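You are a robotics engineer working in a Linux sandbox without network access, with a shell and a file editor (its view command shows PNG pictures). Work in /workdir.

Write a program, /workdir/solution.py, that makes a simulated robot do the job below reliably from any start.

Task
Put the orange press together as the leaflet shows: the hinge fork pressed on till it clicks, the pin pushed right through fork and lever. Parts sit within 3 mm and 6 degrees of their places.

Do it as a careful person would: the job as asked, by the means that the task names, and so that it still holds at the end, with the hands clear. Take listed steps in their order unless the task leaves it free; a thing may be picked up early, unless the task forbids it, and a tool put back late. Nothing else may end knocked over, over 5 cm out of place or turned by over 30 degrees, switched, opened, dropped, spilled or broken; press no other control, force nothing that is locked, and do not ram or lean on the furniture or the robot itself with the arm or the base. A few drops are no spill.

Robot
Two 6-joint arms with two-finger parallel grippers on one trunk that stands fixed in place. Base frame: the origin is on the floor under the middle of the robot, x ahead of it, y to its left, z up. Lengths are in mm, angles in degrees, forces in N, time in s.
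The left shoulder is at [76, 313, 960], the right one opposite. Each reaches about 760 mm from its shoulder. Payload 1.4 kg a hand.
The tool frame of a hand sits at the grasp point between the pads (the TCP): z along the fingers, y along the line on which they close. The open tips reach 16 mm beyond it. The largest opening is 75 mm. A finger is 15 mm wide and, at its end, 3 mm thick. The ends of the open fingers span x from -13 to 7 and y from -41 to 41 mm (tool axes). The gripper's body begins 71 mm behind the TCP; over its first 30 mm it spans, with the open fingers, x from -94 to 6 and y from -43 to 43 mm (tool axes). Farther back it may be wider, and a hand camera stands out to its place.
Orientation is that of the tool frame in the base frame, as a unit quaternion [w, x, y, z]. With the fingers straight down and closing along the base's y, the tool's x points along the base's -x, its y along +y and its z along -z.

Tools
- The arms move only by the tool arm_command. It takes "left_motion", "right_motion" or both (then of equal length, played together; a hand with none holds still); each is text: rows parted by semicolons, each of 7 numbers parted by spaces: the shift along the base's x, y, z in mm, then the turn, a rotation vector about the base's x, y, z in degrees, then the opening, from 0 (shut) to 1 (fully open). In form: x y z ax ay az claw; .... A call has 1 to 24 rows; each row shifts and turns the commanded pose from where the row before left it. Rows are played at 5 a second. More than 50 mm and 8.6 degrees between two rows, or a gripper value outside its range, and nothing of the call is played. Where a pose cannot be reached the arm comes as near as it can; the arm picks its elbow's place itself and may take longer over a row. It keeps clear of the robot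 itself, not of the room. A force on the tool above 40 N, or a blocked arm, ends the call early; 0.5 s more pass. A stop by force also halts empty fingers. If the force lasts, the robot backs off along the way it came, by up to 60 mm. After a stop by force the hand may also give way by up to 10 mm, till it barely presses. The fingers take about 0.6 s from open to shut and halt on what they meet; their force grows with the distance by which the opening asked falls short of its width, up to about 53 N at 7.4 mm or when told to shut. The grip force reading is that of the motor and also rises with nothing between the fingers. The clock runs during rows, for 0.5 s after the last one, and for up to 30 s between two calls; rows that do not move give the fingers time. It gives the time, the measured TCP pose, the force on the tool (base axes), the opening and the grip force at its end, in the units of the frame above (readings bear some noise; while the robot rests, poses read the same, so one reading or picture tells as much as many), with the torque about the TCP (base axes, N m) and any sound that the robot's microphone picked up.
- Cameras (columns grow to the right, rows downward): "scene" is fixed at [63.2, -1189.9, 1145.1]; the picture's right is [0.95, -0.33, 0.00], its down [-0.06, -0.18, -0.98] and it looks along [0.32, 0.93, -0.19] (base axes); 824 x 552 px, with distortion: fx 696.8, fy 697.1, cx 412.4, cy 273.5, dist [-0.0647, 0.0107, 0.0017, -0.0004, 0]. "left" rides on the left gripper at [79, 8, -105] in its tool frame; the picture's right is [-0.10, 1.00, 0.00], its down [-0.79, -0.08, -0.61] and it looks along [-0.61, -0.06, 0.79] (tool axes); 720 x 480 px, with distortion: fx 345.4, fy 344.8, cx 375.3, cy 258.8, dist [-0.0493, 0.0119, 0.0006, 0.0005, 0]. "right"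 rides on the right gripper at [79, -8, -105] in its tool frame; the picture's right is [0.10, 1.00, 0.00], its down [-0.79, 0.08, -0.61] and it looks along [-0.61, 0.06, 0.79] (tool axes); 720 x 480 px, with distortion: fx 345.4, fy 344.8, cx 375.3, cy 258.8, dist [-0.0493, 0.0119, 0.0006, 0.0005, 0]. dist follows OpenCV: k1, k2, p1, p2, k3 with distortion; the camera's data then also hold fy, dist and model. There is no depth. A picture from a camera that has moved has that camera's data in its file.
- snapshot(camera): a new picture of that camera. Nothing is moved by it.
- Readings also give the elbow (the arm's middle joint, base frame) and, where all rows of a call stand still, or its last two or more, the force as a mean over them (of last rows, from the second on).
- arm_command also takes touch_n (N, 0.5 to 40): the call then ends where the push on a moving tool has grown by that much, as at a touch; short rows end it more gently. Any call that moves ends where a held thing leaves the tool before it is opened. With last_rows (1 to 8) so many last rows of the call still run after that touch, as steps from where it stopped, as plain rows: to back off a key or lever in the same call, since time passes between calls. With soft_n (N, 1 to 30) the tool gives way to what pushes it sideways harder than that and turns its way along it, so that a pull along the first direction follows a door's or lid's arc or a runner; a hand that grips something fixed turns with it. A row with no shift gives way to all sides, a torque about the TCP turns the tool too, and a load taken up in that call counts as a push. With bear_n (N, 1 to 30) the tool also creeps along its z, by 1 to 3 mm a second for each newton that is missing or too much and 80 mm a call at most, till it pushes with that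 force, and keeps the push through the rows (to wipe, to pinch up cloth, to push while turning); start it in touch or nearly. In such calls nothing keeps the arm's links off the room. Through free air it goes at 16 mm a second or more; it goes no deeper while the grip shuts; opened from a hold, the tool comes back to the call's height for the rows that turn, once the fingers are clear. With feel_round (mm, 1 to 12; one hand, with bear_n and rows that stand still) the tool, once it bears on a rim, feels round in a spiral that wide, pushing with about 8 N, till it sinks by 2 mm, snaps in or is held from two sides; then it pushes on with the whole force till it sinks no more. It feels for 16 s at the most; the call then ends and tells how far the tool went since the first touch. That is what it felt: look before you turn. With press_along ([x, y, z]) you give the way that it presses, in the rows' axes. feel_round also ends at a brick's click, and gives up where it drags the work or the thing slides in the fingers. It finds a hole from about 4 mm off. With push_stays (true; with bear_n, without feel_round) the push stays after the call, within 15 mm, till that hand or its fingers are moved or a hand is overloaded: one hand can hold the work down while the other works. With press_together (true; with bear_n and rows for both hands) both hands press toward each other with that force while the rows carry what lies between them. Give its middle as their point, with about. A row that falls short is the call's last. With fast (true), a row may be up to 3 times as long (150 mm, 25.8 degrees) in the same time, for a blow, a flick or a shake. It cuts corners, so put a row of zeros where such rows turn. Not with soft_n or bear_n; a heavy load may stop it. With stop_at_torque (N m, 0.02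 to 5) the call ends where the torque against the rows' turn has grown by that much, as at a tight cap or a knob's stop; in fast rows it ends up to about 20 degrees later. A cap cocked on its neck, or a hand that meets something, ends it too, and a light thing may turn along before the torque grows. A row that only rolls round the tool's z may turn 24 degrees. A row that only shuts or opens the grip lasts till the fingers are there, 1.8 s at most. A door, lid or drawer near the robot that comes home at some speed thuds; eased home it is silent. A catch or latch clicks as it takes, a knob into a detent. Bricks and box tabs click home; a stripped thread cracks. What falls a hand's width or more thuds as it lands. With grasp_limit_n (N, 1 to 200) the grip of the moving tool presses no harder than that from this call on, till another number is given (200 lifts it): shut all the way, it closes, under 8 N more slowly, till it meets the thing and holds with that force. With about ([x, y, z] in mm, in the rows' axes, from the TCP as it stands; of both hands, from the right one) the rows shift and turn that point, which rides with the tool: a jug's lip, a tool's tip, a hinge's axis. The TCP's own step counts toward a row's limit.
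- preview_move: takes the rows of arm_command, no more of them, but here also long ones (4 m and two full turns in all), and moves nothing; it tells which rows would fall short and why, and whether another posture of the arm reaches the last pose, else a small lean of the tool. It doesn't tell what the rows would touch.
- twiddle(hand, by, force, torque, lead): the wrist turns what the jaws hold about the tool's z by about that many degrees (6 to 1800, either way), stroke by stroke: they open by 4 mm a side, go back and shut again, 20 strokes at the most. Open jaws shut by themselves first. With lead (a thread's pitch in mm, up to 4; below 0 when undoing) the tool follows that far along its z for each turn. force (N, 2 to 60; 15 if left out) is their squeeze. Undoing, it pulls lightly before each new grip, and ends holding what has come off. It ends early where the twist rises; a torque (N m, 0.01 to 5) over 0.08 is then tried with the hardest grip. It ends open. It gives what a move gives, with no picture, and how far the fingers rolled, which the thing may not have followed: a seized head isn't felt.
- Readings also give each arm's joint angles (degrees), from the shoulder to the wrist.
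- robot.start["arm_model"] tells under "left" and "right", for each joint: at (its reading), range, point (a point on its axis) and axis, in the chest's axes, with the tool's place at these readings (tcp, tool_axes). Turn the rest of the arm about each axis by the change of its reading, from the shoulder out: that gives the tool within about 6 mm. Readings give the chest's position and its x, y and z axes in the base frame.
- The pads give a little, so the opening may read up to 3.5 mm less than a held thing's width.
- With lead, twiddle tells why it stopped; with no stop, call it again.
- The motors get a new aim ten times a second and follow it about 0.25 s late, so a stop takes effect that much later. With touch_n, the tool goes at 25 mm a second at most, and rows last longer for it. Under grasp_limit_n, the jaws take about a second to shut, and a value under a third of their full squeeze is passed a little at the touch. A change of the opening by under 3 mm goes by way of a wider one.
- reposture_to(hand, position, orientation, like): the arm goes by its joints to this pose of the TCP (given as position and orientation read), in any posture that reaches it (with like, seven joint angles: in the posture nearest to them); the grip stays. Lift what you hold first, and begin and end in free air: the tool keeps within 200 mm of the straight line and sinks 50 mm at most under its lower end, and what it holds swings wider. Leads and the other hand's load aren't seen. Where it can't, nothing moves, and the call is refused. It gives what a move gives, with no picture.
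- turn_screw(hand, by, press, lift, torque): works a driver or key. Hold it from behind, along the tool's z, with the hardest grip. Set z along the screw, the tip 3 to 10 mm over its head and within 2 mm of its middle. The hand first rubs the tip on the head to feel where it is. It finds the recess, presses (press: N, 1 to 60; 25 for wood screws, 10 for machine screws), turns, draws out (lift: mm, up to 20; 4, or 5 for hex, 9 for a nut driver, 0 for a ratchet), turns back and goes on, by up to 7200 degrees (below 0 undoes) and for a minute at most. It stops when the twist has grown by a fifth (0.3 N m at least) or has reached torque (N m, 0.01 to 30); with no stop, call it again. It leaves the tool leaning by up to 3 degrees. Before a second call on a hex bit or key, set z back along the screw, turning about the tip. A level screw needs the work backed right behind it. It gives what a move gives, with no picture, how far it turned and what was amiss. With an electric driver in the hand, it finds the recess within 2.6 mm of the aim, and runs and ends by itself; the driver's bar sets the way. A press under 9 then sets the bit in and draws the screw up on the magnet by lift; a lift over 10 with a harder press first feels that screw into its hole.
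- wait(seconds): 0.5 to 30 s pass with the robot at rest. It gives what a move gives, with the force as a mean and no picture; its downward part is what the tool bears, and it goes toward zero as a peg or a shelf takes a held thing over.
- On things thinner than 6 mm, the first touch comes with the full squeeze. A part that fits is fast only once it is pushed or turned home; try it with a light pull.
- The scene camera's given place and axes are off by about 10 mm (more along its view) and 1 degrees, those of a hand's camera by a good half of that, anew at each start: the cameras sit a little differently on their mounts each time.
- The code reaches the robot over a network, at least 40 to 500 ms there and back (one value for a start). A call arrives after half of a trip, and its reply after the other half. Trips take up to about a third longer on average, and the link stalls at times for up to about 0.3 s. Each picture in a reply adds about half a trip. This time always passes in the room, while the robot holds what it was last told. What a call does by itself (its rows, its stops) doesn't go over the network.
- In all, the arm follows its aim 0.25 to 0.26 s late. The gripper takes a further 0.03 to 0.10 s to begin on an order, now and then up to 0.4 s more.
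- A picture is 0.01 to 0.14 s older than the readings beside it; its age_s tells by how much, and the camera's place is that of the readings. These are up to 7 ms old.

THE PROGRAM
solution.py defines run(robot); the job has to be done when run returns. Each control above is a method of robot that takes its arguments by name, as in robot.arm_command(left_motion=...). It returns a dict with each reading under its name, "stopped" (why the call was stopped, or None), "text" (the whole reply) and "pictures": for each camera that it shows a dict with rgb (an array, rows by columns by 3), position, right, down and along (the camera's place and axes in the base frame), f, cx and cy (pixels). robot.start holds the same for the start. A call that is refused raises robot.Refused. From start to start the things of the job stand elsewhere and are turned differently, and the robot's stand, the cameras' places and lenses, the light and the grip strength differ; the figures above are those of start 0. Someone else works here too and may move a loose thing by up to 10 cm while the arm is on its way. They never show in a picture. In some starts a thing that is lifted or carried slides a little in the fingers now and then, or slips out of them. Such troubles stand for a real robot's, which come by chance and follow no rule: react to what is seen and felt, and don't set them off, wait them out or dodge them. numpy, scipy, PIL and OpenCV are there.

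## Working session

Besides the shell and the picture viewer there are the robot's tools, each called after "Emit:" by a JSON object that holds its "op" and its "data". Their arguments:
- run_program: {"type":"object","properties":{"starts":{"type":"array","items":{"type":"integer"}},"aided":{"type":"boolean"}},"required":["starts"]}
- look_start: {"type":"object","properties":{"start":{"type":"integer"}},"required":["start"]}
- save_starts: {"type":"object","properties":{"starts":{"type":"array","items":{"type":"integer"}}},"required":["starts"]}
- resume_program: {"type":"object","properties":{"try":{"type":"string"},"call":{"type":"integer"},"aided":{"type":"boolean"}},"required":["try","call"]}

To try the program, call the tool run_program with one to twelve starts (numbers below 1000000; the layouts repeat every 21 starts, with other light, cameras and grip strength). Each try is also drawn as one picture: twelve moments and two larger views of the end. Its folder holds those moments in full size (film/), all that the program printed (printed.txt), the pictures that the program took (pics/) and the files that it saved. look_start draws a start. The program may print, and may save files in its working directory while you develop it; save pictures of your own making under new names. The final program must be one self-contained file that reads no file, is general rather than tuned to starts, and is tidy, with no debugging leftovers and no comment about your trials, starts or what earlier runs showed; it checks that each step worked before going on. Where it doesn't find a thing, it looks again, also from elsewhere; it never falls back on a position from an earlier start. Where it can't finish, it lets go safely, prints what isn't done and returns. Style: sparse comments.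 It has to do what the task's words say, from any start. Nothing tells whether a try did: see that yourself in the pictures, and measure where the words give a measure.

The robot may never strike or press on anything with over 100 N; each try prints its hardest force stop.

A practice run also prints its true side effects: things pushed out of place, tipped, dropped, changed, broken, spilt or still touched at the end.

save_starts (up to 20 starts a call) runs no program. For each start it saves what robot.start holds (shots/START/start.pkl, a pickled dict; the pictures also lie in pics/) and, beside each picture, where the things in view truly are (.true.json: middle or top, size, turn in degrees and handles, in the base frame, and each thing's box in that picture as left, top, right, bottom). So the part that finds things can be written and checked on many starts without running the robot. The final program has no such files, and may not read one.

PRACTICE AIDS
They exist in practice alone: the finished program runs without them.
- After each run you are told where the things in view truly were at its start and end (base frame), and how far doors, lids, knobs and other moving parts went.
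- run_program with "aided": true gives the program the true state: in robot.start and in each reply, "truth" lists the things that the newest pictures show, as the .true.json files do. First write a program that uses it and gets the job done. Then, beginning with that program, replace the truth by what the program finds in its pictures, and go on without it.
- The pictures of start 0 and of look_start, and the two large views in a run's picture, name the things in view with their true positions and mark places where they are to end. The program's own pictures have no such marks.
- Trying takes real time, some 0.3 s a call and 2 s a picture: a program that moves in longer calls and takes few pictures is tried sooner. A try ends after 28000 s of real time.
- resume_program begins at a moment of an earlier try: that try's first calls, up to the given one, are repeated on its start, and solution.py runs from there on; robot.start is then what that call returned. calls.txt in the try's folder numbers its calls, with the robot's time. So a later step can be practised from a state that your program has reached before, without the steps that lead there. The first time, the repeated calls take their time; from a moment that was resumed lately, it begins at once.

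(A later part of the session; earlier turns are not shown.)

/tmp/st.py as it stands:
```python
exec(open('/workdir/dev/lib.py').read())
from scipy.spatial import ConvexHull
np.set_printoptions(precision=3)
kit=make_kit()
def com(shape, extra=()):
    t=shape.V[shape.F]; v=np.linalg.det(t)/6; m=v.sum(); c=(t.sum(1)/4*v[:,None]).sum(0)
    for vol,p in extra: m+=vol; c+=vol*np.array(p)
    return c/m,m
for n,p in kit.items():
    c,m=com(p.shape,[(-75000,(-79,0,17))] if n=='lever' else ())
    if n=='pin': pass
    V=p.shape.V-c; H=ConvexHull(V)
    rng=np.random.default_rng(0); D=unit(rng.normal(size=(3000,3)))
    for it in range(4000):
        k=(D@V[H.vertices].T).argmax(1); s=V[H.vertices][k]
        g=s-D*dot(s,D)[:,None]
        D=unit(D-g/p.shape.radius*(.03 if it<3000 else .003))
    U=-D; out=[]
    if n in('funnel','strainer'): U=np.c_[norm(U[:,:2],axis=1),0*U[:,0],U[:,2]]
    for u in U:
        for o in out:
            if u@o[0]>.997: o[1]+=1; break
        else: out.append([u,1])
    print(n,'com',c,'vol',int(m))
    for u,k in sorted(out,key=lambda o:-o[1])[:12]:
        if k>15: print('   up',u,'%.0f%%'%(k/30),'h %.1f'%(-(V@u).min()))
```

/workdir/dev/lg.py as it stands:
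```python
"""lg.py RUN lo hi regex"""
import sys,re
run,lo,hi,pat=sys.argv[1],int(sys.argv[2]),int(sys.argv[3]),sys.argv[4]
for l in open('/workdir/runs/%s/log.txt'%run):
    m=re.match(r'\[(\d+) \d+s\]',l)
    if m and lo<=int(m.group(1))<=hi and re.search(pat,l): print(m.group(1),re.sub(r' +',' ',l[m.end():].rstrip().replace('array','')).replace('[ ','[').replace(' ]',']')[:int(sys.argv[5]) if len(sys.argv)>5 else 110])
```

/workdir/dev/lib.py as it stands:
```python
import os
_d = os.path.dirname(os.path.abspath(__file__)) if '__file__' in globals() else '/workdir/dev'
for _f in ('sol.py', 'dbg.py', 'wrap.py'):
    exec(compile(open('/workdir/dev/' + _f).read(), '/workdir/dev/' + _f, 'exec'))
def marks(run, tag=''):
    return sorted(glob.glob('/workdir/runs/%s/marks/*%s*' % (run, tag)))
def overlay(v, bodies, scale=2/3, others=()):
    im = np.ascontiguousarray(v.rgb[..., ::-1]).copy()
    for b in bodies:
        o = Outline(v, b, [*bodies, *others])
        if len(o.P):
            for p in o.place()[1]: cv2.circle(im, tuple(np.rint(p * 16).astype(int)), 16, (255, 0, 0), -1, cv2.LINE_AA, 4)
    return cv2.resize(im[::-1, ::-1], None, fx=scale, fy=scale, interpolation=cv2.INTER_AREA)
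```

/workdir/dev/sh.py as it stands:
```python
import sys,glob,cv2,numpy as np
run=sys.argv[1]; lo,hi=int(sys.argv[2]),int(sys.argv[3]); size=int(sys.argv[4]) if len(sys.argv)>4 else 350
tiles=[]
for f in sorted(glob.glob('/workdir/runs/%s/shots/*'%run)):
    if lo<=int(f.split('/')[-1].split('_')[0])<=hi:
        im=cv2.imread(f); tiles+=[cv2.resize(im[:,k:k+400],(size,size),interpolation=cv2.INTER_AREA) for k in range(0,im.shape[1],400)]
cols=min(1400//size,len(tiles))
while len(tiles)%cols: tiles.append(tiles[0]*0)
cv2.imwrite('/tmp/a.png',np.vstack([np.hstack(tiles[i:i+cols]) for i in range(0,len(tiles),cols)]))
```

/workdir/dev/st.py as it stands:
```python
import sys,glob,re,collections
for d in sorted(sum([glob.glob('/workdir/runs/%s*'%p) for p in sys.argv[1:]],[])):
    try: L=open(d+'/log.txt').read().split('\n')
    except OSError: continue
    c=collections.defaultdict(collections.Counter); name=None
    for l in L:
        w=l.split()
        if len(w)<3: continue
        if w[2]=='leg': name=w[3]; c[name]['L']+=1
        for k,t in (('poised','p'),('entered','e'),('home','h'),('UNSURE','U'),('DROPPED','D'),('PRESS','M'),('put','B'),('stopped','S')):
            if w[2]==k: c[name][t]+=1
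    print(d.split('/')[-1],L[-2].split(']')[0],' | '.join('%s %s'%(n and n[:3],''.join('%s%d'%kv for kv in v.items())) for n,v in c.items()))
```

Emit:
{"op": "run_program", "data": {"starts": [119,42,43,44,45,47,48,49,50,51]}}

```text
start 119: the program ran to its end; ended at 1026 s after 503 calls; force stops 0; side effects: none; picture: runs/023_start119/film.png
truly, at the start (base frame, mm): column sleeve middle [412.0, -18.0, 777.0], turned -108.0 degrees; ring bracket middle [302.0, -324.0, 757.0], turned 173.0 degrees; juice funnel middle [654.0, -16.0, 771.0], turned -50.0 degrees; cone strainer middle [598.0, 232.0, 765.0], turned 7.0 degrees; press lever middle [470.0, 51.0, 774.0], turned 131.0 degrees; hinge pin middle [212.0, -170.0, 749.0], turned -106.0 degrees; hinge fork middle [334.0, -90.0, 768.0], turned 21.0 degrees; orange press base middle [437.0, -150.0, 812.0], turned -135.0 degrees; orange press leaflet middle [617.0, -300.0, 873.0], turned -135.0 degrees
truly, at the end (base frame, mm): column sleeve middle [392.0, -194.0, 793.0], turned -45.0 degrees; ring bracket middle [432.0, -155.0, 846.0], turned -135.0 degrees; juice funnel middle [448.0, -138.0, 835.0], turned -41.0 degrees; cone strainer middle [449.0, -138.0, 866.0], turned -106.0 degrees; press lever middle [458.0, -131.0, 895.0], turned -135.0 degrees; hinge pin middle [212.0, -170.0, 749.0], turned -106.0 degrees; hinge fork middle [390.0, -197.0, 894.0], turned -135.0 degrees; pot frame middle [152.0, -520.0, 750.0], turned -135.0 degrees; orange press leaflet middle [617.0, -300.0, 873.0], turned -135.0 degrees; orange press base middle [437.0, -150.0, 812.0], turned -135.0 degrees
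STUCK the pin was not found
cpu 150 missing ['pin']

start 42: the program ran to its end; ended at 630 s after 388 calls; force stops 0; side effects: none; picture: runs/023_start42/film.png
truly, at the start (base frame, mm): column sleeve middle [463.0, -29.0, 777.0], turned 88.0 degrees; ring bracket middle [611.0, -234.0, 757.0], turned -114.0 degrees; juice funnel middle [645.0, 300.0, 771.0], turned -90.0 degrees; cone strainer middle [516.0, 305.0, 765.0], turned -76.0 degrees; press lever middle [536.0, 178.0, 774.0], turned -174.0 degrees; hinge pin middle [476.0, 25.0, 749.0], turned -105.0 degrees; hinge fork middle [470.0, -136.0, 768.0], turned 4.0 degrees; orange press base middle [615.0, 2.0, 812.0], turned -90.0 degrees; banana leaf tamale middle [290.0, 766.0, 760.0], turned 2.0 degrees; corn husk tamale middle [360.0, 766.0, 760.0], turned 1.0 degrees; banana leaf tamale middle [428.0, 766.0, 760.0], turned 2.0 degrees
truly, at the end (base frame, mm): column sleeve middle [615.0, -60.0, 793.0], turned 90.0 degrees; ring bracket middle [615.0, -4.0, 846.0], turned -90.0 degrees; juice funnel middle [614.0, 20.0, 835.0], turned -61.0 degrees; cone strainer middle [613.0, 22.0, 866.0], turned -163.0 degrees; press lever middle [614.0, 31.0, 895.0], turned -90.0 degrees; hinge pin middle [607.0, -60.0, 907.0], turned -90.0 degrees; hinge fork middle [615.0, -63.0, 894.0], turned -90.0 degrees; clay griddle middle [490.0, -480.0, 755.0], turned -70.0 degrees; banana leaf tamale middle [290.0, 766.0, 760.0], turned 2.0 degrees; corn husk tamale middle [360.0, 766.0, 760.0], turned 1.0 degrees; brazier base middle [541.0, -685.0, 799.0], turned -90.0 degrees; banana leaf tamale middle [428.0, 766.0, 760.0], turned 2.0 degrees; pot frame middle [675.0, -460.0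, 750.0], turned -90.0 degrees; corn husk tamale middle [499.0, 766.0, 760.0], turned -1.0 degrees
done
cpu 86 missing []

start 43: the program ran to its end; ended at 639 s after 364 calls; force stops 0; side effects: none; picture: runs/023_start43/film.png
truly, at the start (base frame, mm): column sleeve middle [254.0, -203.0, 777.0], turned 14.0 degrees; ring bracket middle [468.0, -287.0, 757.0], turned -135.0 degrees; juice funnel middle [622.0, 306.0, 771.0], turned 6.0 degrees; cone strainer middle [316.0, 342.0, 765.0], turned -29.0 degrees; press lever middle [388.0, 176.0, 774.0], turned 162.0 degrees; hinge pin middle [279.0, -75.0, 749.0], turned 5.0 degrees; hinge fork middle [265.0, -349.0, 768.0], turned 167.0 degrees; orange press base middle [465.0, -48.0, 812.0], turned -90.0 degrees; orange press leaflet middle [699.0, 26.0, 873.0], turned -89.0 degrees
truly, at the end (base frame, mm): column sleeve middle [465.0, -111.0, 793.0], turned -90.0 degrees; ring bracket middle [465.0, -54.0, 846.0], turned -90.0 degrees; juice funnel middle [464.0, -30.0, 835.0], turned 18.0 degrees; cone strainer middle [463.0, -30.0, 866.0], turned -13.0 degrees; press lever middle [465.0, -19.0, 895.0], turned -90.0 degrees; hinge pin middle [457.0, -110.0, 907.0], turned -90.0 degrees; hinge fork middle [465.0, -113.0, 894.0], turned -90.0 degrees; clay griddle middle [340.0, -530.0, 755.0], turned -70.0 degrees; pot frame middle [525.0, -510.0, 750.0], turned -90.0 degrees; corn husk tamale middle [350.0, 716.0, 760.0], turned -1.0 degrees; brazier base middle [391.0, -735.0, 799.0], turned -90.0 degrees; corn husk tamale middle [210.0, 716.0, 760.0], turned 1.0 degrees; banana leaf tamale middle [140.0, 716.0, 760.0], turned 2.0 degrees; tamale tray middle [245.0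, 780.0, 746.0], turned 0.0 degrees
done
cpu 95 missing []

start 44: the program ran to its end; ended at 739 s after 439 calls; force stops 0; side effects: none; picture: runs/023_start44/film.png
truly, at the start (base frame, mm): column sleeve middle [468.0, -69.0, 777.0], turned 153.0 degrees; ring bracket middle [584.0, -239.0, 757.0], turned 166.0 degrees; juice funnel middle [690.0, 259.0, 771.0], turned 174.0 degrees; cone strainer middle [477.0, 318.0, 765.0], turned -19.0 degrees; press lever middle [447.0, 126.0, 774.0], turned 179.0 degrees; hinge pin middle [433.0, -142.0, 749.0], turned 18.0 degrees; hinge fork middle [420.0, -221.0, 768.0], turned 73.0 degrees; clay griddle middle [440.0, -530.0, 755.0], turned -70.0 degrees; banana leaf tamale middle [240.0, 716.0, 760.0], turned 2.0 degrees; corn husk tamale middle [310.0, 716.0, 760.0], turned 1.0 degrees; banana leaf tamale middle [378.0, 716.0, 760.0], turned 2.0 degrees; corn husk tamale middle [450.0, 716.0, 760.0], turned -1.0 degrees; tamale tray middle [345.0, 780.0, 746.0], turned 0.0 degrees; brazier base middle [491.0, -735.0, 799.0], turned -90.0 degrees; pot frame middle [625.0, -510.0, 750.0], turned -90.0 degrees
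truly, at the end (base frame, mm): column sleeve middle [565.0, -111.0, 793.0], turned -180.0 degrees; ring bracket middle [565.0, -54.0, 846.0], turned -90.0 degrees; juice funnel middle [566.0, -29.0, 835.0], turned 152.0 degrees; cone strainer middle [565.0, -30.0, 866.0], turned -12.0 degrees; press lever middle [565.0, -19.0, 895.0], turned -90.0 degrees; hinge pin middle [557.0, -110.0, 907.0], turned -90.0 degrees; hinge fork middle [565.0, -113.0, 894.0], turned -90.0 degrees; clay griddle middle [440.0, -530.0, 755.0], turned -70.0 degrees; corn husk tamale middle [310.0, 716.0, 760.0], turned 1.0 degrees; banana leaf tamale middle [240.0, 716.0, 760.0], turned 2.0 degrees; banana leaf tamale middle [378.0, 716.0, 760.0], turned 2.0 degrees; pot frame middle [625.0, -510.0, 750.0], turned -90.0 degrees; brazier base middle [491.0, -735.0, 799.0], turned -90.0 degrees; tamale tray middle [345.0, 780.0, 746.0], turned 0.0 degrees
done
cpu 94 missing []

start 45: the program ran to its end; ended at 717 s after 407 calls; force stops 0; side effects: none; picture: runs/023_start45/film.png
truly, at the start (base frame, mm): column sleeve middle [259.0, -310.0, 777.0], turned -25.0 degrees; ring bracket middle [516.0, -273.0, 757.0], turned 62.0 degrees; juice funnel middle [511.0, 321.0, 771.0], turned 84.0 degrees; cone strainer middle [303.0, 331.0, 765.0], turned 103.0 degrees; press lever middle [362.0, 117.0, 774.0], turned -177.0 degrees; hinge pin middle [299.0, -136.0, 749.0], turned -93.0 degrees; hinge fork middle [336.0, -272.0, 768.0], turned -142.0 degrees; orange press base middle [465.0, -48.0, 812.0], turned -90.0 degrees; orange press leaflet middle [694.0, 75.0, 873.0], turned -90.0 degrees; clay griddle middle [340.0, -530.0, 755.0], turned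 -70.0 degrees
truly, at the end (base frame, mm): column sleeve middle [465.0, -111.0, 793.0], turned 180.0 degrees; ring bracket middle [465.0, -54.0, 846.0], turned -90.0 degrees; juice funnel middle [465.0, -30.0, 835.0], turned 134.0 degrees; cone strainer middle [466.0, -30.0, 866.0], turned 94.0 degrees; press lever middle [463.0, -18.0, 894.0], turned -89.0 degrees; hinge pin middle [457.0, -110.0, 907.0], turned -89.0 degrees; hinge fork middle [465.0, -113.0, 894.0], turned -90.0 degrees; clay griddle middle [340.0, -530.0, 755.0], turned -70.0 degrees; pot frame middle [525.0, -510.0, 750.0], turned -90.0 degrees; brazier base middle [391.0, -735.0, 799.0], turned -90.0 degrees
done
cpu 96 missing []

start 47: the program ran to its end; ended at 797 s after 484 calls; force stops 0; side effects: none; picture: runs/023_start47/film.png
truly, at the start (base frame, mm): column sleeve middle [380.0, -131.0, 777.0], turned -165.0 degrees; ring bracket middle [593.0, -295.0, 757.0], turned 114.0 degrees; juice funnel middle [665.0, 327.0, 771.0], turned -37.0 degrees; cone strainer middle [414.0, 269.0, 765.0], turned -69.0 degrees; press lever middle [508.0, 154.0, 774.0], turned -179.0 degrees; hinge pin middle [435.0, -95.0, 749.0], turned 174.0 degrees; hinge fork middle [421.0, -284.0, 768.0], turned -178.0 degrees; banana leaf tamale middle [240.0, 716.0, 760.0], turned 2.0 degrees; corn husk tamale middle [310.0, 716.0, 760.0], turned 1.0 degrees; orange press base middle [565.0, -48.0, 812.0], turned -90.0 degrees; banana leaf tamale middle [378.0, 716.0, 760.0], turned 2.0 degrees; corn husk tamale middle [450.0, 716.0, 760.0], turned -1.0 degrees; tamale tray middle [345.0, 780.0, 746.0], turned 0.0 degrees; banana leaf tamale middle [313.0, 846.0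, 760.0], turned -2.0 degrees; corn husk tamale middle [381.0, 846.0, 760.0], turned -1.0 degrees
truly, at the end (base frame, mm): column sleeve middle [566.0, -111.0, 793.0], turned -180.0 degrees; ring bracket middle [565.0, -54.0, 846.0], turned -90.0 degrees; juice funnel middle [564.0, -30.0, 835.0], turned -37.0 degrees; cone strainer middle [564.0, -30.0, 866.0], turned -61.0 degrees; press lever middle [567.0, -19.0, 895.0], turned -91.0 degrees; hinge pin middle [557.0, -111.0, 907.0], turned -93.0 degrees; hinge fork middle [565.0, -113.0, 894.0], turned -90.0 degrees; clay griddle middle [440.0, -530.0, 755.0], turned -70.0 degrees; corn husk tamale middle [310.0, 716.0, 760.0], turned 1.0 degrees; banana leaf tamale middle [240.0, 716.0, 760.0], turned 2.0 degrees; banana leaf tamale middle [378.0, 716.0, 760.0], turned 2.0 degrees; corn husk tamale middle [450.0, 716.0, 760.0], turned -1.0 degrees; pot frame middle [625.0, -510.0, 750.0], turned -90.0 degrees; brazier base middle [491.0, -735.0, 799.0], turned -90.0 degrees; tamale tray middle [345.0, 780.0, 746.0], turned 0.0 degrees
done
cpu 131 missing []

start 48: the program ran to its end; ended at 871 s after 468 calls; force stops 0; side effects: none; picture: runs/023_start48/film.png
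truly, at the start (base frame, mm): column sleeve middle [488.0, -87.0, 777.0], turned -110.0 degrees; ring bracket middle [591.0, -251.0, 757.0], turned -76.0 degrees; juice funnel middle [645.0, 308.0, 771.0], turned 102.0 degrees; cone strainer middle [465.0, 308.0, 765.0], turned -115.0 degrees; press lever middle [511.0, 174.0, 774.0], turned -166.0 degrees; hinge pin middle [458.0, 39.0, 749.0], turned 109.0 degrees; hinge fork middle [405.0, -201.0, 768.0], turned -81.0 degrees; clay griddle middle [490.0, -480.0, 755.0], turned -70.0 degrees; banana leaf tamale middle [290.0, 766.0, 760.0], turned 2.0 degrees; corn husk tamale middle [360.0, 766.0, 760.0], turned 1.0 degrees; banana leaf tamale middle [428.0, 766.0, 760.0], turned 2.0 degrees; brazier base middle [541.0, -685.0, 799.0], turned -90.0 degrees; corn husk tamale middle [500.0, 766.0, 760.0], turned -1.0 degrees; tamale tray middle [395.0, 830.0, 746.0], turned 0.0 degrees
truly, at the end (base frame, mm): column sleeve middle [615.0, -61.0, 793.0], turned -90.0 degrees; ring bracket middle [615.0, -4.0, 846.0], turned -90.0 degrees; juice funnel middle [614.0, 20.0, 835.0], turned 143.0 degrees; cone strainer middle [615.0, 21.0, 866.0], turned -145.0 degrees; press lever middle [616.0, 31.0, 895.0], turned -90.0 degrees; hinge pin middle [607.0, -60.0, 907.0], turned -90.0 degrees; hinge fork middle [615.0, -63.0, 894.0], turned -90.0 degrees; clay griddle middle [490.0, -480.0, 755.0], turned -70.0 degrees; brazier base middle [541.0, -685.0, 799.0], turned -90.0 degrees; pot frame middle [675.0, -460.0, 750.0], turned -90.0 degrees
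done
cpu 86 missing []

start 49: the program ran to its end; ended at 710 s after 425 calls; force stops 0; side effects: none; picture: runs/023_start49/film.png
truly, at the start (base frame, mm): column sleeve middle [357.0, -220.0, 777.0], turned 67.0 degrees; ring bracket middle [485.0, -284.0, 757.0], turned 26.0 degrees; juice funnel middle [614.0, 317.0, 771.0], turned 163.0 degrees; cone strainer middle [459.0, 308.0, 765.0], turned 71.0 degrees; press lever middle [477.0, 166.0, 774.0], turned -172.0 degrees; hinge pin middle [395.0, -107.0, 749.0], turned -173.0 degrees; hinge fork middle [359.0, -322.0, 768.0], turned -41.0 degrees; orange press base middle [565.0, 2.0, 812.0], turned -90.0 degrees; clay griddle middle [440.0, -480.0, 755.0], turned -70.0 degrees; banana leaf tamale middle [240.0, 766.0, 760.0], turned 2.0 degrees; corn husk tamale middle [310.0, 766.0, 760.0], turned 1.0 degrees; banana leaf tamale middle [378.0, 766.0, 760.0], turned 2.0 degrees; corn husk tamale middle [450.0, 766.0, 760.0], turned -1.0 degrees; pot frame middle [625.0, -460.0, 750.0], turned -90.0 degrees
truly, at the end (base frame, mm): column sleeve middle [565.0, -61.0, 793.0], turned 0.0 degrees; ring bracket middle [565.0, -4.0, 846.0], turned -90.0 degrees; juice funnel middle [565.0, 20.0, 835.0], turned -173.0 degrees; cone strainer middle [565.0, 21.0, 866.0], turned 64.0 degrees; press lever middle [565.0, 31.0, 894.0], turned -89.0 degrees; hinge pin middle [557.0, -60.0, 907.0], turned -90.0 degrees; hinge fork middle [565.0, -63.0, 894.0], turned -90.0 degrees; clay griddle middle [440.0, -480.0, 755.0], turned -70.0 degrees; brazier base middle [491.0, -685.0, 799.0], turned -90.0 degrees; corn husk tamale middle [310.0, 766.0, 760.0], turned 1.0 degrees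; banana leaf tamale middle [240.0, 766.0, 760.0], turned 2.0 degrees; pot frame middle [625.0, -460.0, 750.0], turned -90.0 degrees; banana leaf tamale middle [378.0, 766.0, 760.0], turned 2.0 degrees; corn husk tamale middle [450.0, 766.0, 760.0], turned -1.0 degrees
done
cpu 87 missing []

start 50: the program ran to its end; ended at 733 s after 399 calls; force stops 0; side effects: none; picture: runs/023_start50/film.png
truly, at the start (base frame, mm): column sleeve middle [584.0, -155.0, 777.0], turned -58.0 degrees; ring bracket middle [452.0, -255.0, 757.0], turned 77.0 degrees; juice funnel middle [577.0, 364.0, 771.0], turned 52.0 degrees; cone strainer middle [364.0, 299.0, 765.0], turned -98.0 degrees; press lever middle [450.0, 193.0, 774.0], turned 1.0 degrees; hinge pin middle [354.0, -131.0, 749.0], turned 158.0 degrees; hinge fork middle [320.0, -313.0, 768.0], turned 105.0 degrees; orange press base middle [515.0, 2.0, 812.0], turned -90.0 degrees; corn husk tamale middle [260.0, 766.0, 760.0], turned 1.0 degrees; banana leaf tamale middle [190.0, 766.0, 760.0], turned 2.0 degrees; banana leaf tamale middle [328.0, 766.0, 760.0], turned 2.0 degrees; corn husk tamale middle [400.0, 766.0, 760.0], turned -1.0 degrees; clay griddle middle [390.0, -480.0, 755.0], turned -70.0 degrees; tamale tray middle [295.0, 830.0, 746.0], turned 0.0 degrees; orange press leaflet middle [735.0, -74.0, 873.0], turned -87.0 degrees
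truly, at the end (base frame, mm): column sleeve middle [515.0, -60.0, 793.0], turned -90.0 degrees; ring bracket middle [515.0, -4.0, 846.0], turned -90.0 degrees; juice funnel middle [514.0, 20.0, 835.0], turned 74.0 degrees; cone strainer middle [515.0, 20.0, 866.0], turned -127.0 degrees; press lever middle [514.0, 31.0, 895.0], turned -89.0 degrees; hinge pin middle [506.0, -60.0, 907.0], turned -89.0 degrees; hinge fork middle [515.0, -63.0, 894.0], turned -89.0 degrees; clay griddle middle [390.0, -480.0, 755.0], turned -70.0 degrees; pot frame middle [575.0, -460.0, 750.0], turned -90.0 degrees; brazier base middle [441.0, -685.0, 799.0], turned -90.0 degrees; banana leaf tamale middle [328.0, 766.0, 760.0], turned 2.0 degrees; corn husk tamale middle [260.0, 766.0, 760.0], turned 1.0 degrees; corn husk tamale middle [400.0, 766.0, 760.0], turned -1.0 degrees; banana leaf tamale middle [190.0, 766.0, 760.0], turned 2.0 degrees
done
cpu 90 missing []

start 51: the program ran to its end; ended at 764 s after 414 calls; force stops 0; side effects: none; picture: runs/023_start51/film.png
truly, at the start (base frame, mm): column sleeve middle [505.0, 84.0, 777.0], turned -102.0 degrees; ring bracket middle [589.0, -276.0, 757.0], turned 5.0 degrees; juice funnel middle [696.0, 290.0, 771.0], turned -166.0 degrees; cone strainer middle [479.0, 327.0, 765.0], turned -73.0 degrees; press lever middle [498.0, 198.0, 774.0], turned 171.0 degrees; hinge pin middle [491.0, -84.0, 749.0], turned 169.0 degrees; hinge fork middle [454.0, -233.0, 768.0], turned 94.0 degrees; clay griddle middle [490.0, -480.0, 755.0], turned -70.0 degrees; banana leaf tamale middle [290.0, 766.0, 760.0], turned 2.0 degrees; corn husk tamale middle [360.0, 766.0, 760.0], turned 1.0 degrees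; banana leaf tamale middle [428.0, 766.0, 760.0], turned 2.0 degrees; corn husk tamale middle [500.0, 766.0, 760.0], turned -1.0 degrees; tamale tray middle [395.0, 830.0, 746.0], turned 0.0 degrees; brazier base middle [541.0, -685.0, 799.0], turned -90.0 degrees
truly, at the end (base frame, mm): column sleeve middle [615.0, -61.0, 793.0], turned -90.0 degrees; ring bracket middle [615.0, -4.0, 846.0], turned -90.0 degrees; juice funnel middle [614.0, 20.0, 835.0], turned -177.0 degrees; cone strainer middle [614.0, 20.0, 866.0], turned -71.0 degrees; press lever middle [615.0, 32.0, 894.0], turned -90.0 degrees; hinge pin middle [607.0, -60.0, 907.0], turned -93.0 degrees; hinge fork middle [615.0, -63.0, 894.0], turned -90.0 degrees; clay griddle middle [490.0, -480.0, 755.0], turned -70.0 degrees; corn husk tamale middle [360.0, 766.0, 760.0], turned 1.0 degrees; brazier base middle [541.0, -685.0, 799.0], turned -90.0 degrees; banana leaf tamale middle [428.0, 766.0, 760.0], turned 2.0 degrees; pot frame middle [675.0, -460.0, 750.0], turned -90.0 degrees; corn husk tamale middle [500.0, 766.0, 760.0], turned -1.0 degrees
done
cpu 97 missing []
```

```bash
cd /workdir/dev && python st.py 023; grep -n "found\|seek pin\|leg pin" ../runs/023_start119/log.txt | cut -c1-200; tail -32 ../runs/023_start119/log.txt | cut -c1-220; ls ../runs/023_start119/marks | tail -12
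```

```text
023_start119 [500 1012s sle L1p2e1h1 | rin L1p3e1h1 | fun L1p1e1h1 | str L1p1e1h1 | for L1p1e1h1 | lev L1p17e9h2 | pin L7
023_start42 [386 620s sle L1p3e1h2 | rin L1p2e1h2 | fun L1p1e1h1 | str L1p2e1h1 | for L1p1e1h1 | lev L1p1e1h1 | pin L1p3e1h1
023_start43 [362 628s sle L1p1e1h1 | rin L1p1e1h1 | fun L1p2e1h1 | str L1p1e1h1 | for L1p2e1h1 | lev L2p1e1h1 | pin L1p1e1h3
023_start44 [437 728s sle L1p2e1h2 | rin L2p1e1h2 | fun L1p3e1h1 | str L1p3e1h2 | for L1p3e1h1 | lev L1p1e1h1 | pin L1p2e1h1
023_start45 [405 706s sle L1p1e1h1 | rin L1p1e1h2 | fun L1p3e1h1 | str L1p3e1h1 | for L1p3e1h1 | lev L1p1e1h1 | pin L3p3e1h1
023_start47 [482 786s sle L1p3e1h3 | rin L2p3e1h1 | fun L1p3e1h2 | str L1p1e1h1 | for L1p3e1h1 | lev L1p1e1h1 | pin L3p3e1h8
023_start48 [466 860s sle L1p1e1h1 | rin L1p1e1h2 | fun L1p2e1h1 | str L1p2e1h1 | for L1p2e1h1 | lev L1p5e2h1 | pin L2p1e1h1
023_start49 [423 700s sle L1p2e1h2 | rin L2p1e1h1 | fun L1p1e1h1 | str L1p3e1h1 | for L1p3e1h1 | lev L1p3e1h1 | pin L1p1e1h1
023_start50 [397 722s sle L1p3e1h1 | rin L1p1e1h1 | fun L1p1e1h1 | str L1p1e1h1 | for L1p3e1h2 | lev L1p2e1h1 | pin L1p1e1h1
023_start51 [412 751s sle L1p1e1h2 | rin L3D1p3e1h2 | fun L1p1e1h2 | str L1p3e1h1 | for L2p3e1h2 | lev L1p1e1h1 | pin L1p4e2h1
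1:[48 124s] found lever 0.80 [467.3  40.9 775.5]
2:[48 124s] found ring 0.95 [ 293.7 -332.2  758.1]
3:[48 124s] found funnel 0.76 [652.8 -32.9 770.3]
4:[48 124s] found strainer 0.89 [599.3 217.2 765.3]
5:[48 124s] found sleeve 0.93 [409.5 -29.2 777.1]
6:[48 124s] found fork 0.88 [ 329.2 -100.2  767.7]
7:[48 124s] found pin 0.86 [ 205.4 -177.8  748.7]
276:[424 786s] leg pin right hops 2 cost 5.1 grasp [  0.  -11.    8.2] [-1.  0.  0.] [ 0.  -0.2 -1. ] 0.0 0.0
279:[430 810s] seek pin 0.67 (array([ 204.2, -175.7,  748.8]), array([-0.,  0.,  1.]))
280:[432 815s] seek pin 0.79 (array([ 204.2, -176.2,  748.9]), array([-0.,  0.,  1.]))
282:[432 815s] leg pin right hops 2 cost 7.6 grasp [  0.  -11.    8.2] [-1.  0.  0.] [ 0.  -0.2 -1. ] 0.0 0.0
285:[437 832s] seek pin 0.71 (array([ 205.1, -175. ,  749. ]), array([-0.,  0.,  1.]))
286:[439 837s] seek pin 0.61 (array([ 204.9, -175. ,  748.6]), array([-0.,  0.,  1.]))
288:[439 837s] leg pin right hops 2 cost 9.6 grasp [  0.  -11.    8.2] [-1.  0.  0.] [ 0.  -0.2 -1. ] 0.0 0.0
291:[444 855s] seek pin 0.35 (array([ 202.6, -168. ,  769. ]), array([-0.,  1., -0.]))
292:[446 860s] seek pin 0.40 (array([ 204.7, -174.8,  748.7]), array([-0., -0.,  1.]))
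293:[448 865s] seek pin 0.53 (array([ 204.7, -175.7,  748.7]), array([-0., -0.,  1.]))
294:[450 869s] seek pin 0.60 (array([ 169.8, -166.7,  748.2]), array([0., 0., 1.]))
296:[450 869s] leg pin right hops 1 cost 2.3 grasp [  0.  -16.    8.2] [1. 0. 0.] [ 0.   0.2 -1. ] 0.0 0.8
299:[455 883s] seek pin 0.59 (array([ 203.2, -174.4,  749.1]), array([-0., -0.,  1.]))
300:[457 888s] seek pin 0.42 (array([ 203.1, -174.5,  748.9]), array([-0., -0.,  1.]))
301:[459 894s] seek pin 0.55 (array([ 204.2, -175.1,  748.4]), array([-0., -0.,  1.]))
303:[459 894s] leg pin right hops 2 cost 13.3 grasp [  0.  -11.    8.2] [-1.  0.  0.] [ 0.  -0.2 -1. ] 0.0 0.0
306:[465 913s] seek pin 0.42 (array([ 189.6, -171.1,  768.9]), array([0., 1., 0.]))
307:[467 917s] seek pin 0.54 (array([ 204.1, -175.2,  749.2]), array([ 0., -0.,  1.]))
308:[469 924s] seek pin 0.64 (array([ 204. , -176.1,  748.6]), array([ 0., -0.,  1.]))
310:[469 924s] leg pin right hops 2 cost 16.0 grasp [  0.  -11.    8.2] [-1.  0.  0.] [ 0.  -0.2 -1. ] 0.0 0.0
313:[474 941s] seek pin 0.50 (array([ 204.3, -173.9,  748.9]), array([-0., -0.,  1.]))
314:[476 946s] seek pin 0.53 (array([ 204.8, -174.8,  748.7]), array([-0., -0.,  1.]))
315:[478 951s] seek pin 0.60 (array([ 205. , -175. ,  748.7]), array([-0., -0.,  1.]))
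317:[478 951s] leg pin right hops 2 cost 18.7 grasp [  0.  -11.    8.2] [-1.  0.  0.] [ 0.  -0.2 -1. ] 0.0 0.0
320:[484 971s] seek pin 0.53 (array([ 204.1, -176.2,  748.9]), array([-0.,  0.,  1.]))
321:[486 976s] seek pin 0.54 (array([ 203.9, -175.8,  748.8]), array([-0.,  0.,  1.]))
322:[488 980s] seek pin 0.46 (array([ 204. , -175.7,  748.8]), array([-0.,  0.,  1.]))
323:[490 986s] seek pin 0.39 (array([ 203.7, -174.9,  749. ]), array([-0., -0.,  1.]))
324:[492 992s] seek pin 0.25 (array([499.4, 264.2, 749. ]), array([-0.,  0.,  1.]))
325:[494 997s] seek pin 0.00 None
326:[496 1002s] seek pin 0.18 (array([877.8,  64.4, 749. ]), array([ 0., -0.,  1.]))
327:[498 1008s] seek pin 0.08 (array([708.6, 268.8, 749. ]), array([-0.,  0.,  1.]))
328:[500 1012s] seek pin 0.10 (array([710.2, 294.8, 749. ]), array([ 0., -0.,  1.]))
[452 877s] respot pin 0.19 [-0.5  1.5  0.6  0.  -0.1 -0.6]
[452 877s]   search 0.36 [ 26.9  -2.9  13.9  69.8  62.6 -47.9]
[455 883s] seek pin 0.59 (array([ 203.2, -174.4,  749.1]), array([-0., -0.,  1.]))
[457 888s] seek pin 0.42 (array([ 203.1, -174.5,  748.9]), array([-0., -0.,  1.]))
[459 894s] seek pin 0.55 (array([ 204.2, -175.1,  748.4]), array([-0., -0.,  1.]))
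[459 894s] seat? pin 143.3 [-93.    0.  160.4] 31.4
[459 894s] leg pin right hops 2 cost 13.3 grasp [  0.  -11.    8.2] [-1.  0.  0.] [ 0.  -0.2 -1. ] 0.0 0.0
[462 908s] respot pin 0.28 [-0.9 -0.2  0.8 -0.1 -0.1 -2.9]
[462 908s]   search 0.28 [-0.9 -0.2  0.8 -0.1 -0.1 -2.9]
[465 913s] seek pin 0.42 (array([ 189.6, -171.1,  768.9]), array([0., 1., 0.]))
[467 917s] seek pin 0.54 (array([ 204.1, -175.2,  749.2]), array([ 0., -0.,  1.]))
[469 924s] seek pin 0.64 (array([ 204. , -176.1,  748.6]), array([ 0., -0.,  1.]))
[469 924s] seat? pin 142.6 [-94.2   0.  160.1] 30.7
[469 924s] leg pin right hops 2 cost 16.0 grasp [  0.  -11.    8.2] [-1.  0.  0.] [ 0.  -0.2 -1. ] 0.0 0.0
[471 936s] respot pin 0.29 [-0.4  0.7  0.5  0.  -0.1 -1.8]
[471 936s]   search 0.29 [-0.4  0.7  0.5  0.  -0.1 -1.8]
[474 941s] seek pin 0.50 (array([ 204.3, -173.9,  748.9]), array([-0., -0.,  1.]))
[476 946s] seek pin 0.53 (array([ 204.8, -174.8,  748.7]), array([-0., -0.,  1.]))
[478 951s] seek pin 0.60 (array([ 205. , -175. ,  748.7]), array([-0., -0.,  1.]))
[478 951s] seat? pin 143.0 [-92.2   0.  160. ] 31.8
[478 951s] leg pin right hops 2 cost 18.7 grasp [  0.  -11.    8.2] [-1.  0.  0.] [ 0.  -0.2 -1. ] 0.0 0.0
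[481 966s] respot pin 0.27 [-1.7 -0.4  0.5 -0.  -0.  -2.7]
[481 966s]   search 0.27 [-1.7 -0.4  0.5 -0.  -0.  -2.7]
[484 971s] seek pin 0.53 (array([ 204.1, -176.2,  748.9]), array([-0.,  0.,  1.]))
[486 976s] seek pin 0.54 (array([ 203.9, -175.8,  748.8]), array([-0.,  0.,  1.]))
[488 980s] seek pin 0.46 (array([ 204. , -175.7,  748.8]), array([-0.,  0.,  1.]))
[490 986s] seek pin 0.39 (array([ 203.7, -174.9,  749. ]), array([-0., -0.,  1.]))
[492 992s] seek pin 0.25 (array([499.4, 264.2, 749. ]), array([-0.,  0.,  1.]))
[494 997s] seek pin 0.00 None
[496 1002s] seek pin 0.18 (array([877.8,  64.4, 749. ]), array([ 0., -0.,  1.]))
[498 1008s] seek pin 0.08 (array([708.6, 268.8, 749. ]), array([-0.,  0.,  1.]))
[500 1012s] seek pin 0.10 (array([710.2, 294.8, 749. ]), array([ 0., -0.,  1.]))
042_seek_pin_c478.pkl
043_plan_pin_c482.pkl
044_seek_pin_c484.pkl
045_seek_pin_c486.pkl
046_seek_pin_c488.pkl
047_seek_pin_c490.pkl
048_seek_pin_c492.pkl
049_seek_pin_c494.pkl
050_seek_pin_c496.pkl
051_seek_pin_c498.pkl
052_seek_pin_c500.pkl
053_end_c500.pkl
```

```bash
cd /workdir/dev && python sh.py 023_start119 424 500 340; cp /tmp/a.png /tmp/b.png; python lg.py 023_start119 300 424 "lever|skid|poised|entered|home|touch|rub|measure" 170 | head -150
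```

```text
304  measure 0.00/0 0.00/0 0.00/0 0.99/2 0.00/0 0.00/0 0.79/208 0.83/68 0.79/27 0.88/41 0.90/53 0.88/17 0.84/139 0.79/201 [0.1 -0.1 0.] [-0.2 0.1 -0.2]
304  poised 0.2 3.1 [1. -0. 0.] 0.2
305  touch 1.2 [2. 0.6 0.] [2.6 0.2 0.5]
306  rub 0 1.4 [3.2 -1.3 0.] [-1. -0.2 -3.3]
307  rub 0.8 1.3 [3.4 -3.1 0.] [1.6 0.2 -0.5]
308  rub 1.5 1.3 [3.1 -9.2 0.] [1.5 0.9 -0.6]
310  measure 0.00/0 0.00/0 0.00/0 0.00/0 0.00/0 0.00/0 0.80/217 0.83/67 0.81/27 0.89/47 0.90/60 0.79/24 0.84/153 0.77/190 [-0.2 0.8 0.4] [0.1 0.2 0.3]
310  entered 1.5 2.0 [3.3 -9.1 0.] 2.7 [1.5 0.9 -0.6]
311  skid [0. 0.5 0.] [-1.5 0.9 0.]
314  measure 0.00/0 0.00/0 0.00/0 0.00/0 0.00/0 0.00/0 0.79/216 0.99/65 0.00/0 0.71/22 0.94/86 0.68/31 0.71/122 0.76/187 [0.6 -0.9 0.3] [-1.4 1.1 -0.1]
314  poised 0.5 2.3 [0.2 -3.2 0.] 0.8
320  measure 0.00/0 0.00/0 0.00/0 0.99/1 0.00/0 0.00/0 0.79/218 0.99/64 0.00/0 0.84/15 0.94/87 0.73/30 0.72/120 0.74/188 [-0.5 -0.1 -0.1] [-0.1 -0. -0.3]
320  poised 0.5 2.1 [0.1 -2.1 0.] 0.4
323  measure 0.00/0 0.00/0 0.00/0 0.00/0 0.00/0 0.00/0 0.81/216 0.97/65 0.00/0 0.82/14 0.94/87 0.75/34 0.74/120 0.75/180 [0.2 0.1 0.1] [-0.2 -0.1 -0.1]
323  poised 0.4 3.8 [0.7 -2. 0.] 0.3
324  touch 1.3 [1.5 -1.5 0.] [1.3 0.6 0.3]
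325  rub 0 1.0 [1.6 -2.3 0.] [-2.4 -0.8 -3.4]
326  rub 0.8 1.5 [2.5 -6.2 0.] [1.1 1.2 0.2]
328  measure 0.00/0 0.00/0 0.00/0 0.00/0 0.00/0 0.00/0 0.80/210 0.95/65 0.00/0 0.89/22 0.93/92 0.76/37 0.75/137 0.76/185 [-0.3 -0. 0.2] [0.1 0.1 -0.]
328  entered 0.8 2.0 [2.2 -6.5 0.] 1.6 [1.1 1.2 0.2]
328  skid [0. 0.6 0.] [-1.5 2.1 0.]
336  measure 0.00/0 0.00/0 0.00/0 0.00/0 0.00/0 0.00/0 0.77/214 0.96/64 0.00/0 0.80/16 0.94/89 0.68/37 0.72/124 0.77/187 [0.1 0.5 -0.2] [0. -0. -0.3]
336  poised 0.4 6.1 [0.2 -3.2 0.] 1.0
339  measure 0.00/0 0.00/0 0.00/0 0.00/0 0.00/0 0.00/0 0.77/215 0.95/64 0.00/0 0.79/16 0.94/90 0.77/29 0.73/120 0.75/185 [-0. -0.3 -0.] [0.2 0.3 -0.]
339  poised 0.6 2.2 [2.1 -2.4 0.] 0.3
340  touch 1.0 [2.3 -1.3 0.] [2.6 0.7 0.3]
341  rub 0 0.7 [2.5 -2.8 0.] [-0.5 -0.7 -1.6]
342  rub 0.8 0.9 [2.6 -4.7 0.] [-2.4 -0.7 -2.2]
343  rub 1.5 0.7 [2.6 -8. 0.] [2.6 0.3 -0.3]
345  measure 0.00/0 0.00/0 0.00/0 0.00/0 0.00/0 0.00/0 0.79/214 0.97/64 0.00/0 0.91/16 0.94/95 0.72/37 0.75/136 0.77/181 [-0.3 0.4 0.1] [0. -0.1 0.1]
345  entered 1.5 2.0 [2.2 -8.3 0.] 2.2 [2.6 0.3 -0.3]
345  skid [0. 0.6 0.] [-1.5 -0.1 0.]
352  measure 0.00/0 0.00/0 0.00/0 0.34/2 0.00/0 0.00/0 0.80/217 0.98/64 0.00/0 0.78/11 0.93/87 0.72/26 0.72/108 0.77/184 [0.1 0. -0.1] [0. 0. -0.2]
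352  poised 0.4 2.3 [0.3 -0.6 0.] 0.4
353  touch 2.1 [0.6 0.2 0.] [3. 1.4 1.1]
354  rub 0 1.8 [1.3 -1.7 0.] [0.4 1.2 -0.4]
355  rub 0.8 2.1 [3.8 -5.9 0.] [1.9 1.1 -1.]
357  measure 0.00/0 0.00/0 0.00/0 0.00/0 0.00/0 0.00/0 0.79/219 0.95/65 0.00/0 0.80/17 0.94/92 0.72/33 0.76/136 0.76/180 [0.1 -0.3 0.] [0.1 -0. 0.2]
357  entered 0.8 2.1 [3.5 -7. 0.] 1.7 [1.9 1.1 -1.]
358  skid [0. 0.6 0.] [-1.5 1. 0.]
365  measure 0.00/0 0.00/0 0.00/0 0.81/2 0.00/0 0.00/0 0.79/215 0.94/88 0.73/23 0.86/38 0.89/52 0.70/9 0.85/153 0.76/192 [-0.6 -0.5 -0.7] [-1.1 1.6 -0.5]
365  poised 0.2 3.2 [-0.5 -0.3 0.] 0.9
368  measure 0.00/0 0.00/0 0.00/0 1.00/1 0.00/0 0.00/0 0.79/214 0.92/87 0.73/23 0.86/43 0.88/58 0.56/10 0.84/160 0.72/190 [0.1 0.1 -0.] [-0.3 0.1 0.1]
368  poised 0.5 2.3 [0.7 -0.6 0.] 0.5
369  touch 1.3 [0.7 -0.4 0.] [2.5 0. 0.1]
370  rub 0 1.3 [1. -1.2 0.] [-1. -0.5 -2.8]
371  rub 0.8 1.2 [1.3 -3. 0.] [1.5 0.9 -0.5]
372  rub 1.5 1.5 [1.1 -7.8 0.] [0.8 1.4 -0.7]
374  measure 0.00/0 0.00/0 0.00/0 0.00/0 0.00/0 0.00/0 0.80/217 0.92/87 0.71/23 0.84/49 0.90/63 0.73/18 0.85/176 0.74/190 [0.4 0.1 0.6] [-0. -0.1 0.3]
374  entered 1.5 2.0 [0.9 -8.2 0.] 2.0 [0.8 1.4 -0.7]
374  skid [0. 0.6 0.] [-1.5 2. 0.]
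378  measure 0.00/0 0.00/0 0.00/0 0.00/0 0.00/0 0.00/0 0.78/218 0.92/87 0.69/23 0.89/42 0.90/56 0.62/10 0.86/165 0.76/158 [-0. -0.2 -0.2] [-0.2 -0.1 0.]
378  poised 0.5 2.1 [0.4 -2.4 0.] 0.7
379  touch 1.4 [0.5 -2.2 0.] [2.3 0.2 1.]
380  rub 0 1.2 [1.5 -4. 0.] [-1.2 -0.2 -2.1]
381  rub 0.8 1.2 [2. -5.9 0.] [-0.9 0.8 -2.2]
383  measure 0.00/0 0.00/0 0.00/0 0.00/0 0.00/0 0.00/0 0.78/221 0.93/87 0.69/23 0.89/48 0.90/61 0.65/16 0.86/173 0.75/185 [-0.2 -0.2 0.6] [-0.1 0.2 -0.]
383  entered 0.8 2.0 [1.5 -6.1 0.] 1.1 [-0.9 0.8 -2.2]
383  skid [0. 0.6 0.] [-1.5 -0.1 0.]
388  measure 0.00/0 0.00/0 0.00/0 0.00/0 0.00/0 0.00/0 0.79/228 0.91/86 0.70/22 0.86/45 0.90/56 0.76/11 0.83/168 0.74/188 [0.6 -0. -0.6] [0.1 -0. 0.]
388  poised 0.3 4.6 [0.7 -1.3 0.] 0.7
396  measure 0.00/0 0.00/0 0.00/0 0.78/1 0.00/0 0.00/0 0.77/232 0.93/88 0.68/23 0.87/44 0.91/54 0.51/7 0.87/150 0.74/190 [-0.3 0.1 -0.2] [-0.2 0. -0.2]
396  poised 0.4 2.2 [0.2 0.7 0.] 0.1
397  touch 1.0 [0.7 1.5 0.] [-0.5 0.3 -1.]
398  rub 0 1.6 [1.3 -0.1 0.] [-1.2 -0.2 -1.9]
399  rub 0.8 1.6 [0.9 -4. 0.] [0.5 0.1 -1.3]
400  rub 1.5 -2.5 [2.5 0.8 0.] [1.1 1.3 -2.2]
401  rub 2.2 -6.1 [2.1 0.4 0.] [0.7 2.6 -3.5]
403  measure 0.00/0 0.00/0 0.00/0 0.82/4 0.00/0 0.00/0 0.79/226 0.93/88 0.74/23 0.86/47 0.89/54 0.00/0 0.86/131 0.73/176 [-0.6 1. 0.] [-0.1 -0.3 -0.4]
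403  entered 2.2 -7.1 [2.1 1.5 0.] 0.9 [0.7 2.6 -3.5]
408  measure 0.00/0 0.00/0 0.00/0 0.45/34 0.00/1 0.00/0 0.76/217 0.91/88 0.74/23 0.85/49 0.90/62 0.00/0 0.87/96 0.65/119 [-0.1 -0.3 -0.] [0.1 -0.1 0.1]
408  home 0 1.0 1.7 [2.7 1.6 0.] 0.6 [-1.2 0. -3.6]
411  measure 0.00/0 0.00/0 0.00/0 0.98/41 0.00/0 0.00/0 0.77/215 0.92/88 0.73/23 0.87/51 0.90/59 0.00/0 0.88/103 0.59/120 [0.7 -1.5 -1.6] [-0.2 -0.1 -0.7]
411  home 1 0.0 0.1 [0.6 0.8 0.] 0.8 [1.8 2.1 -2.2]
416  measure 0.00/0 0.00/0 0.00/0 0.61/40 0.00/0 0.00/0 0.79/147 0.92/86 0.76/23 0.87/50 0.89/59 0.00/0 0.90/96 0.64/125 [-0.7 0.3 1.1] [-0.1 -0.2 0.2]
416  seat? lever 2.2 [2.7 1.9 0.] 0.8
420  on press lever 0.76 [1.7 -0. -0.1 -0.1 -0.2 1.]
420  on press lever 0.75 [1.6 -0.1 0.2 -0.2 -0.1 1.1]
420  on press lever 0.73 [1.7 -0.1 1.1 -0.5 0.3 1.1]
420  on press lever 0.74 [1.9 0.1 0.2 -0.2 -0. 1.1]
420  seat? lever -0.1 [1.1 -1.1 0.] 1.1
424  inspect lever 0.76 492
424  seat? lever 0.9 [-0. -0.8 0.] 1.6
```

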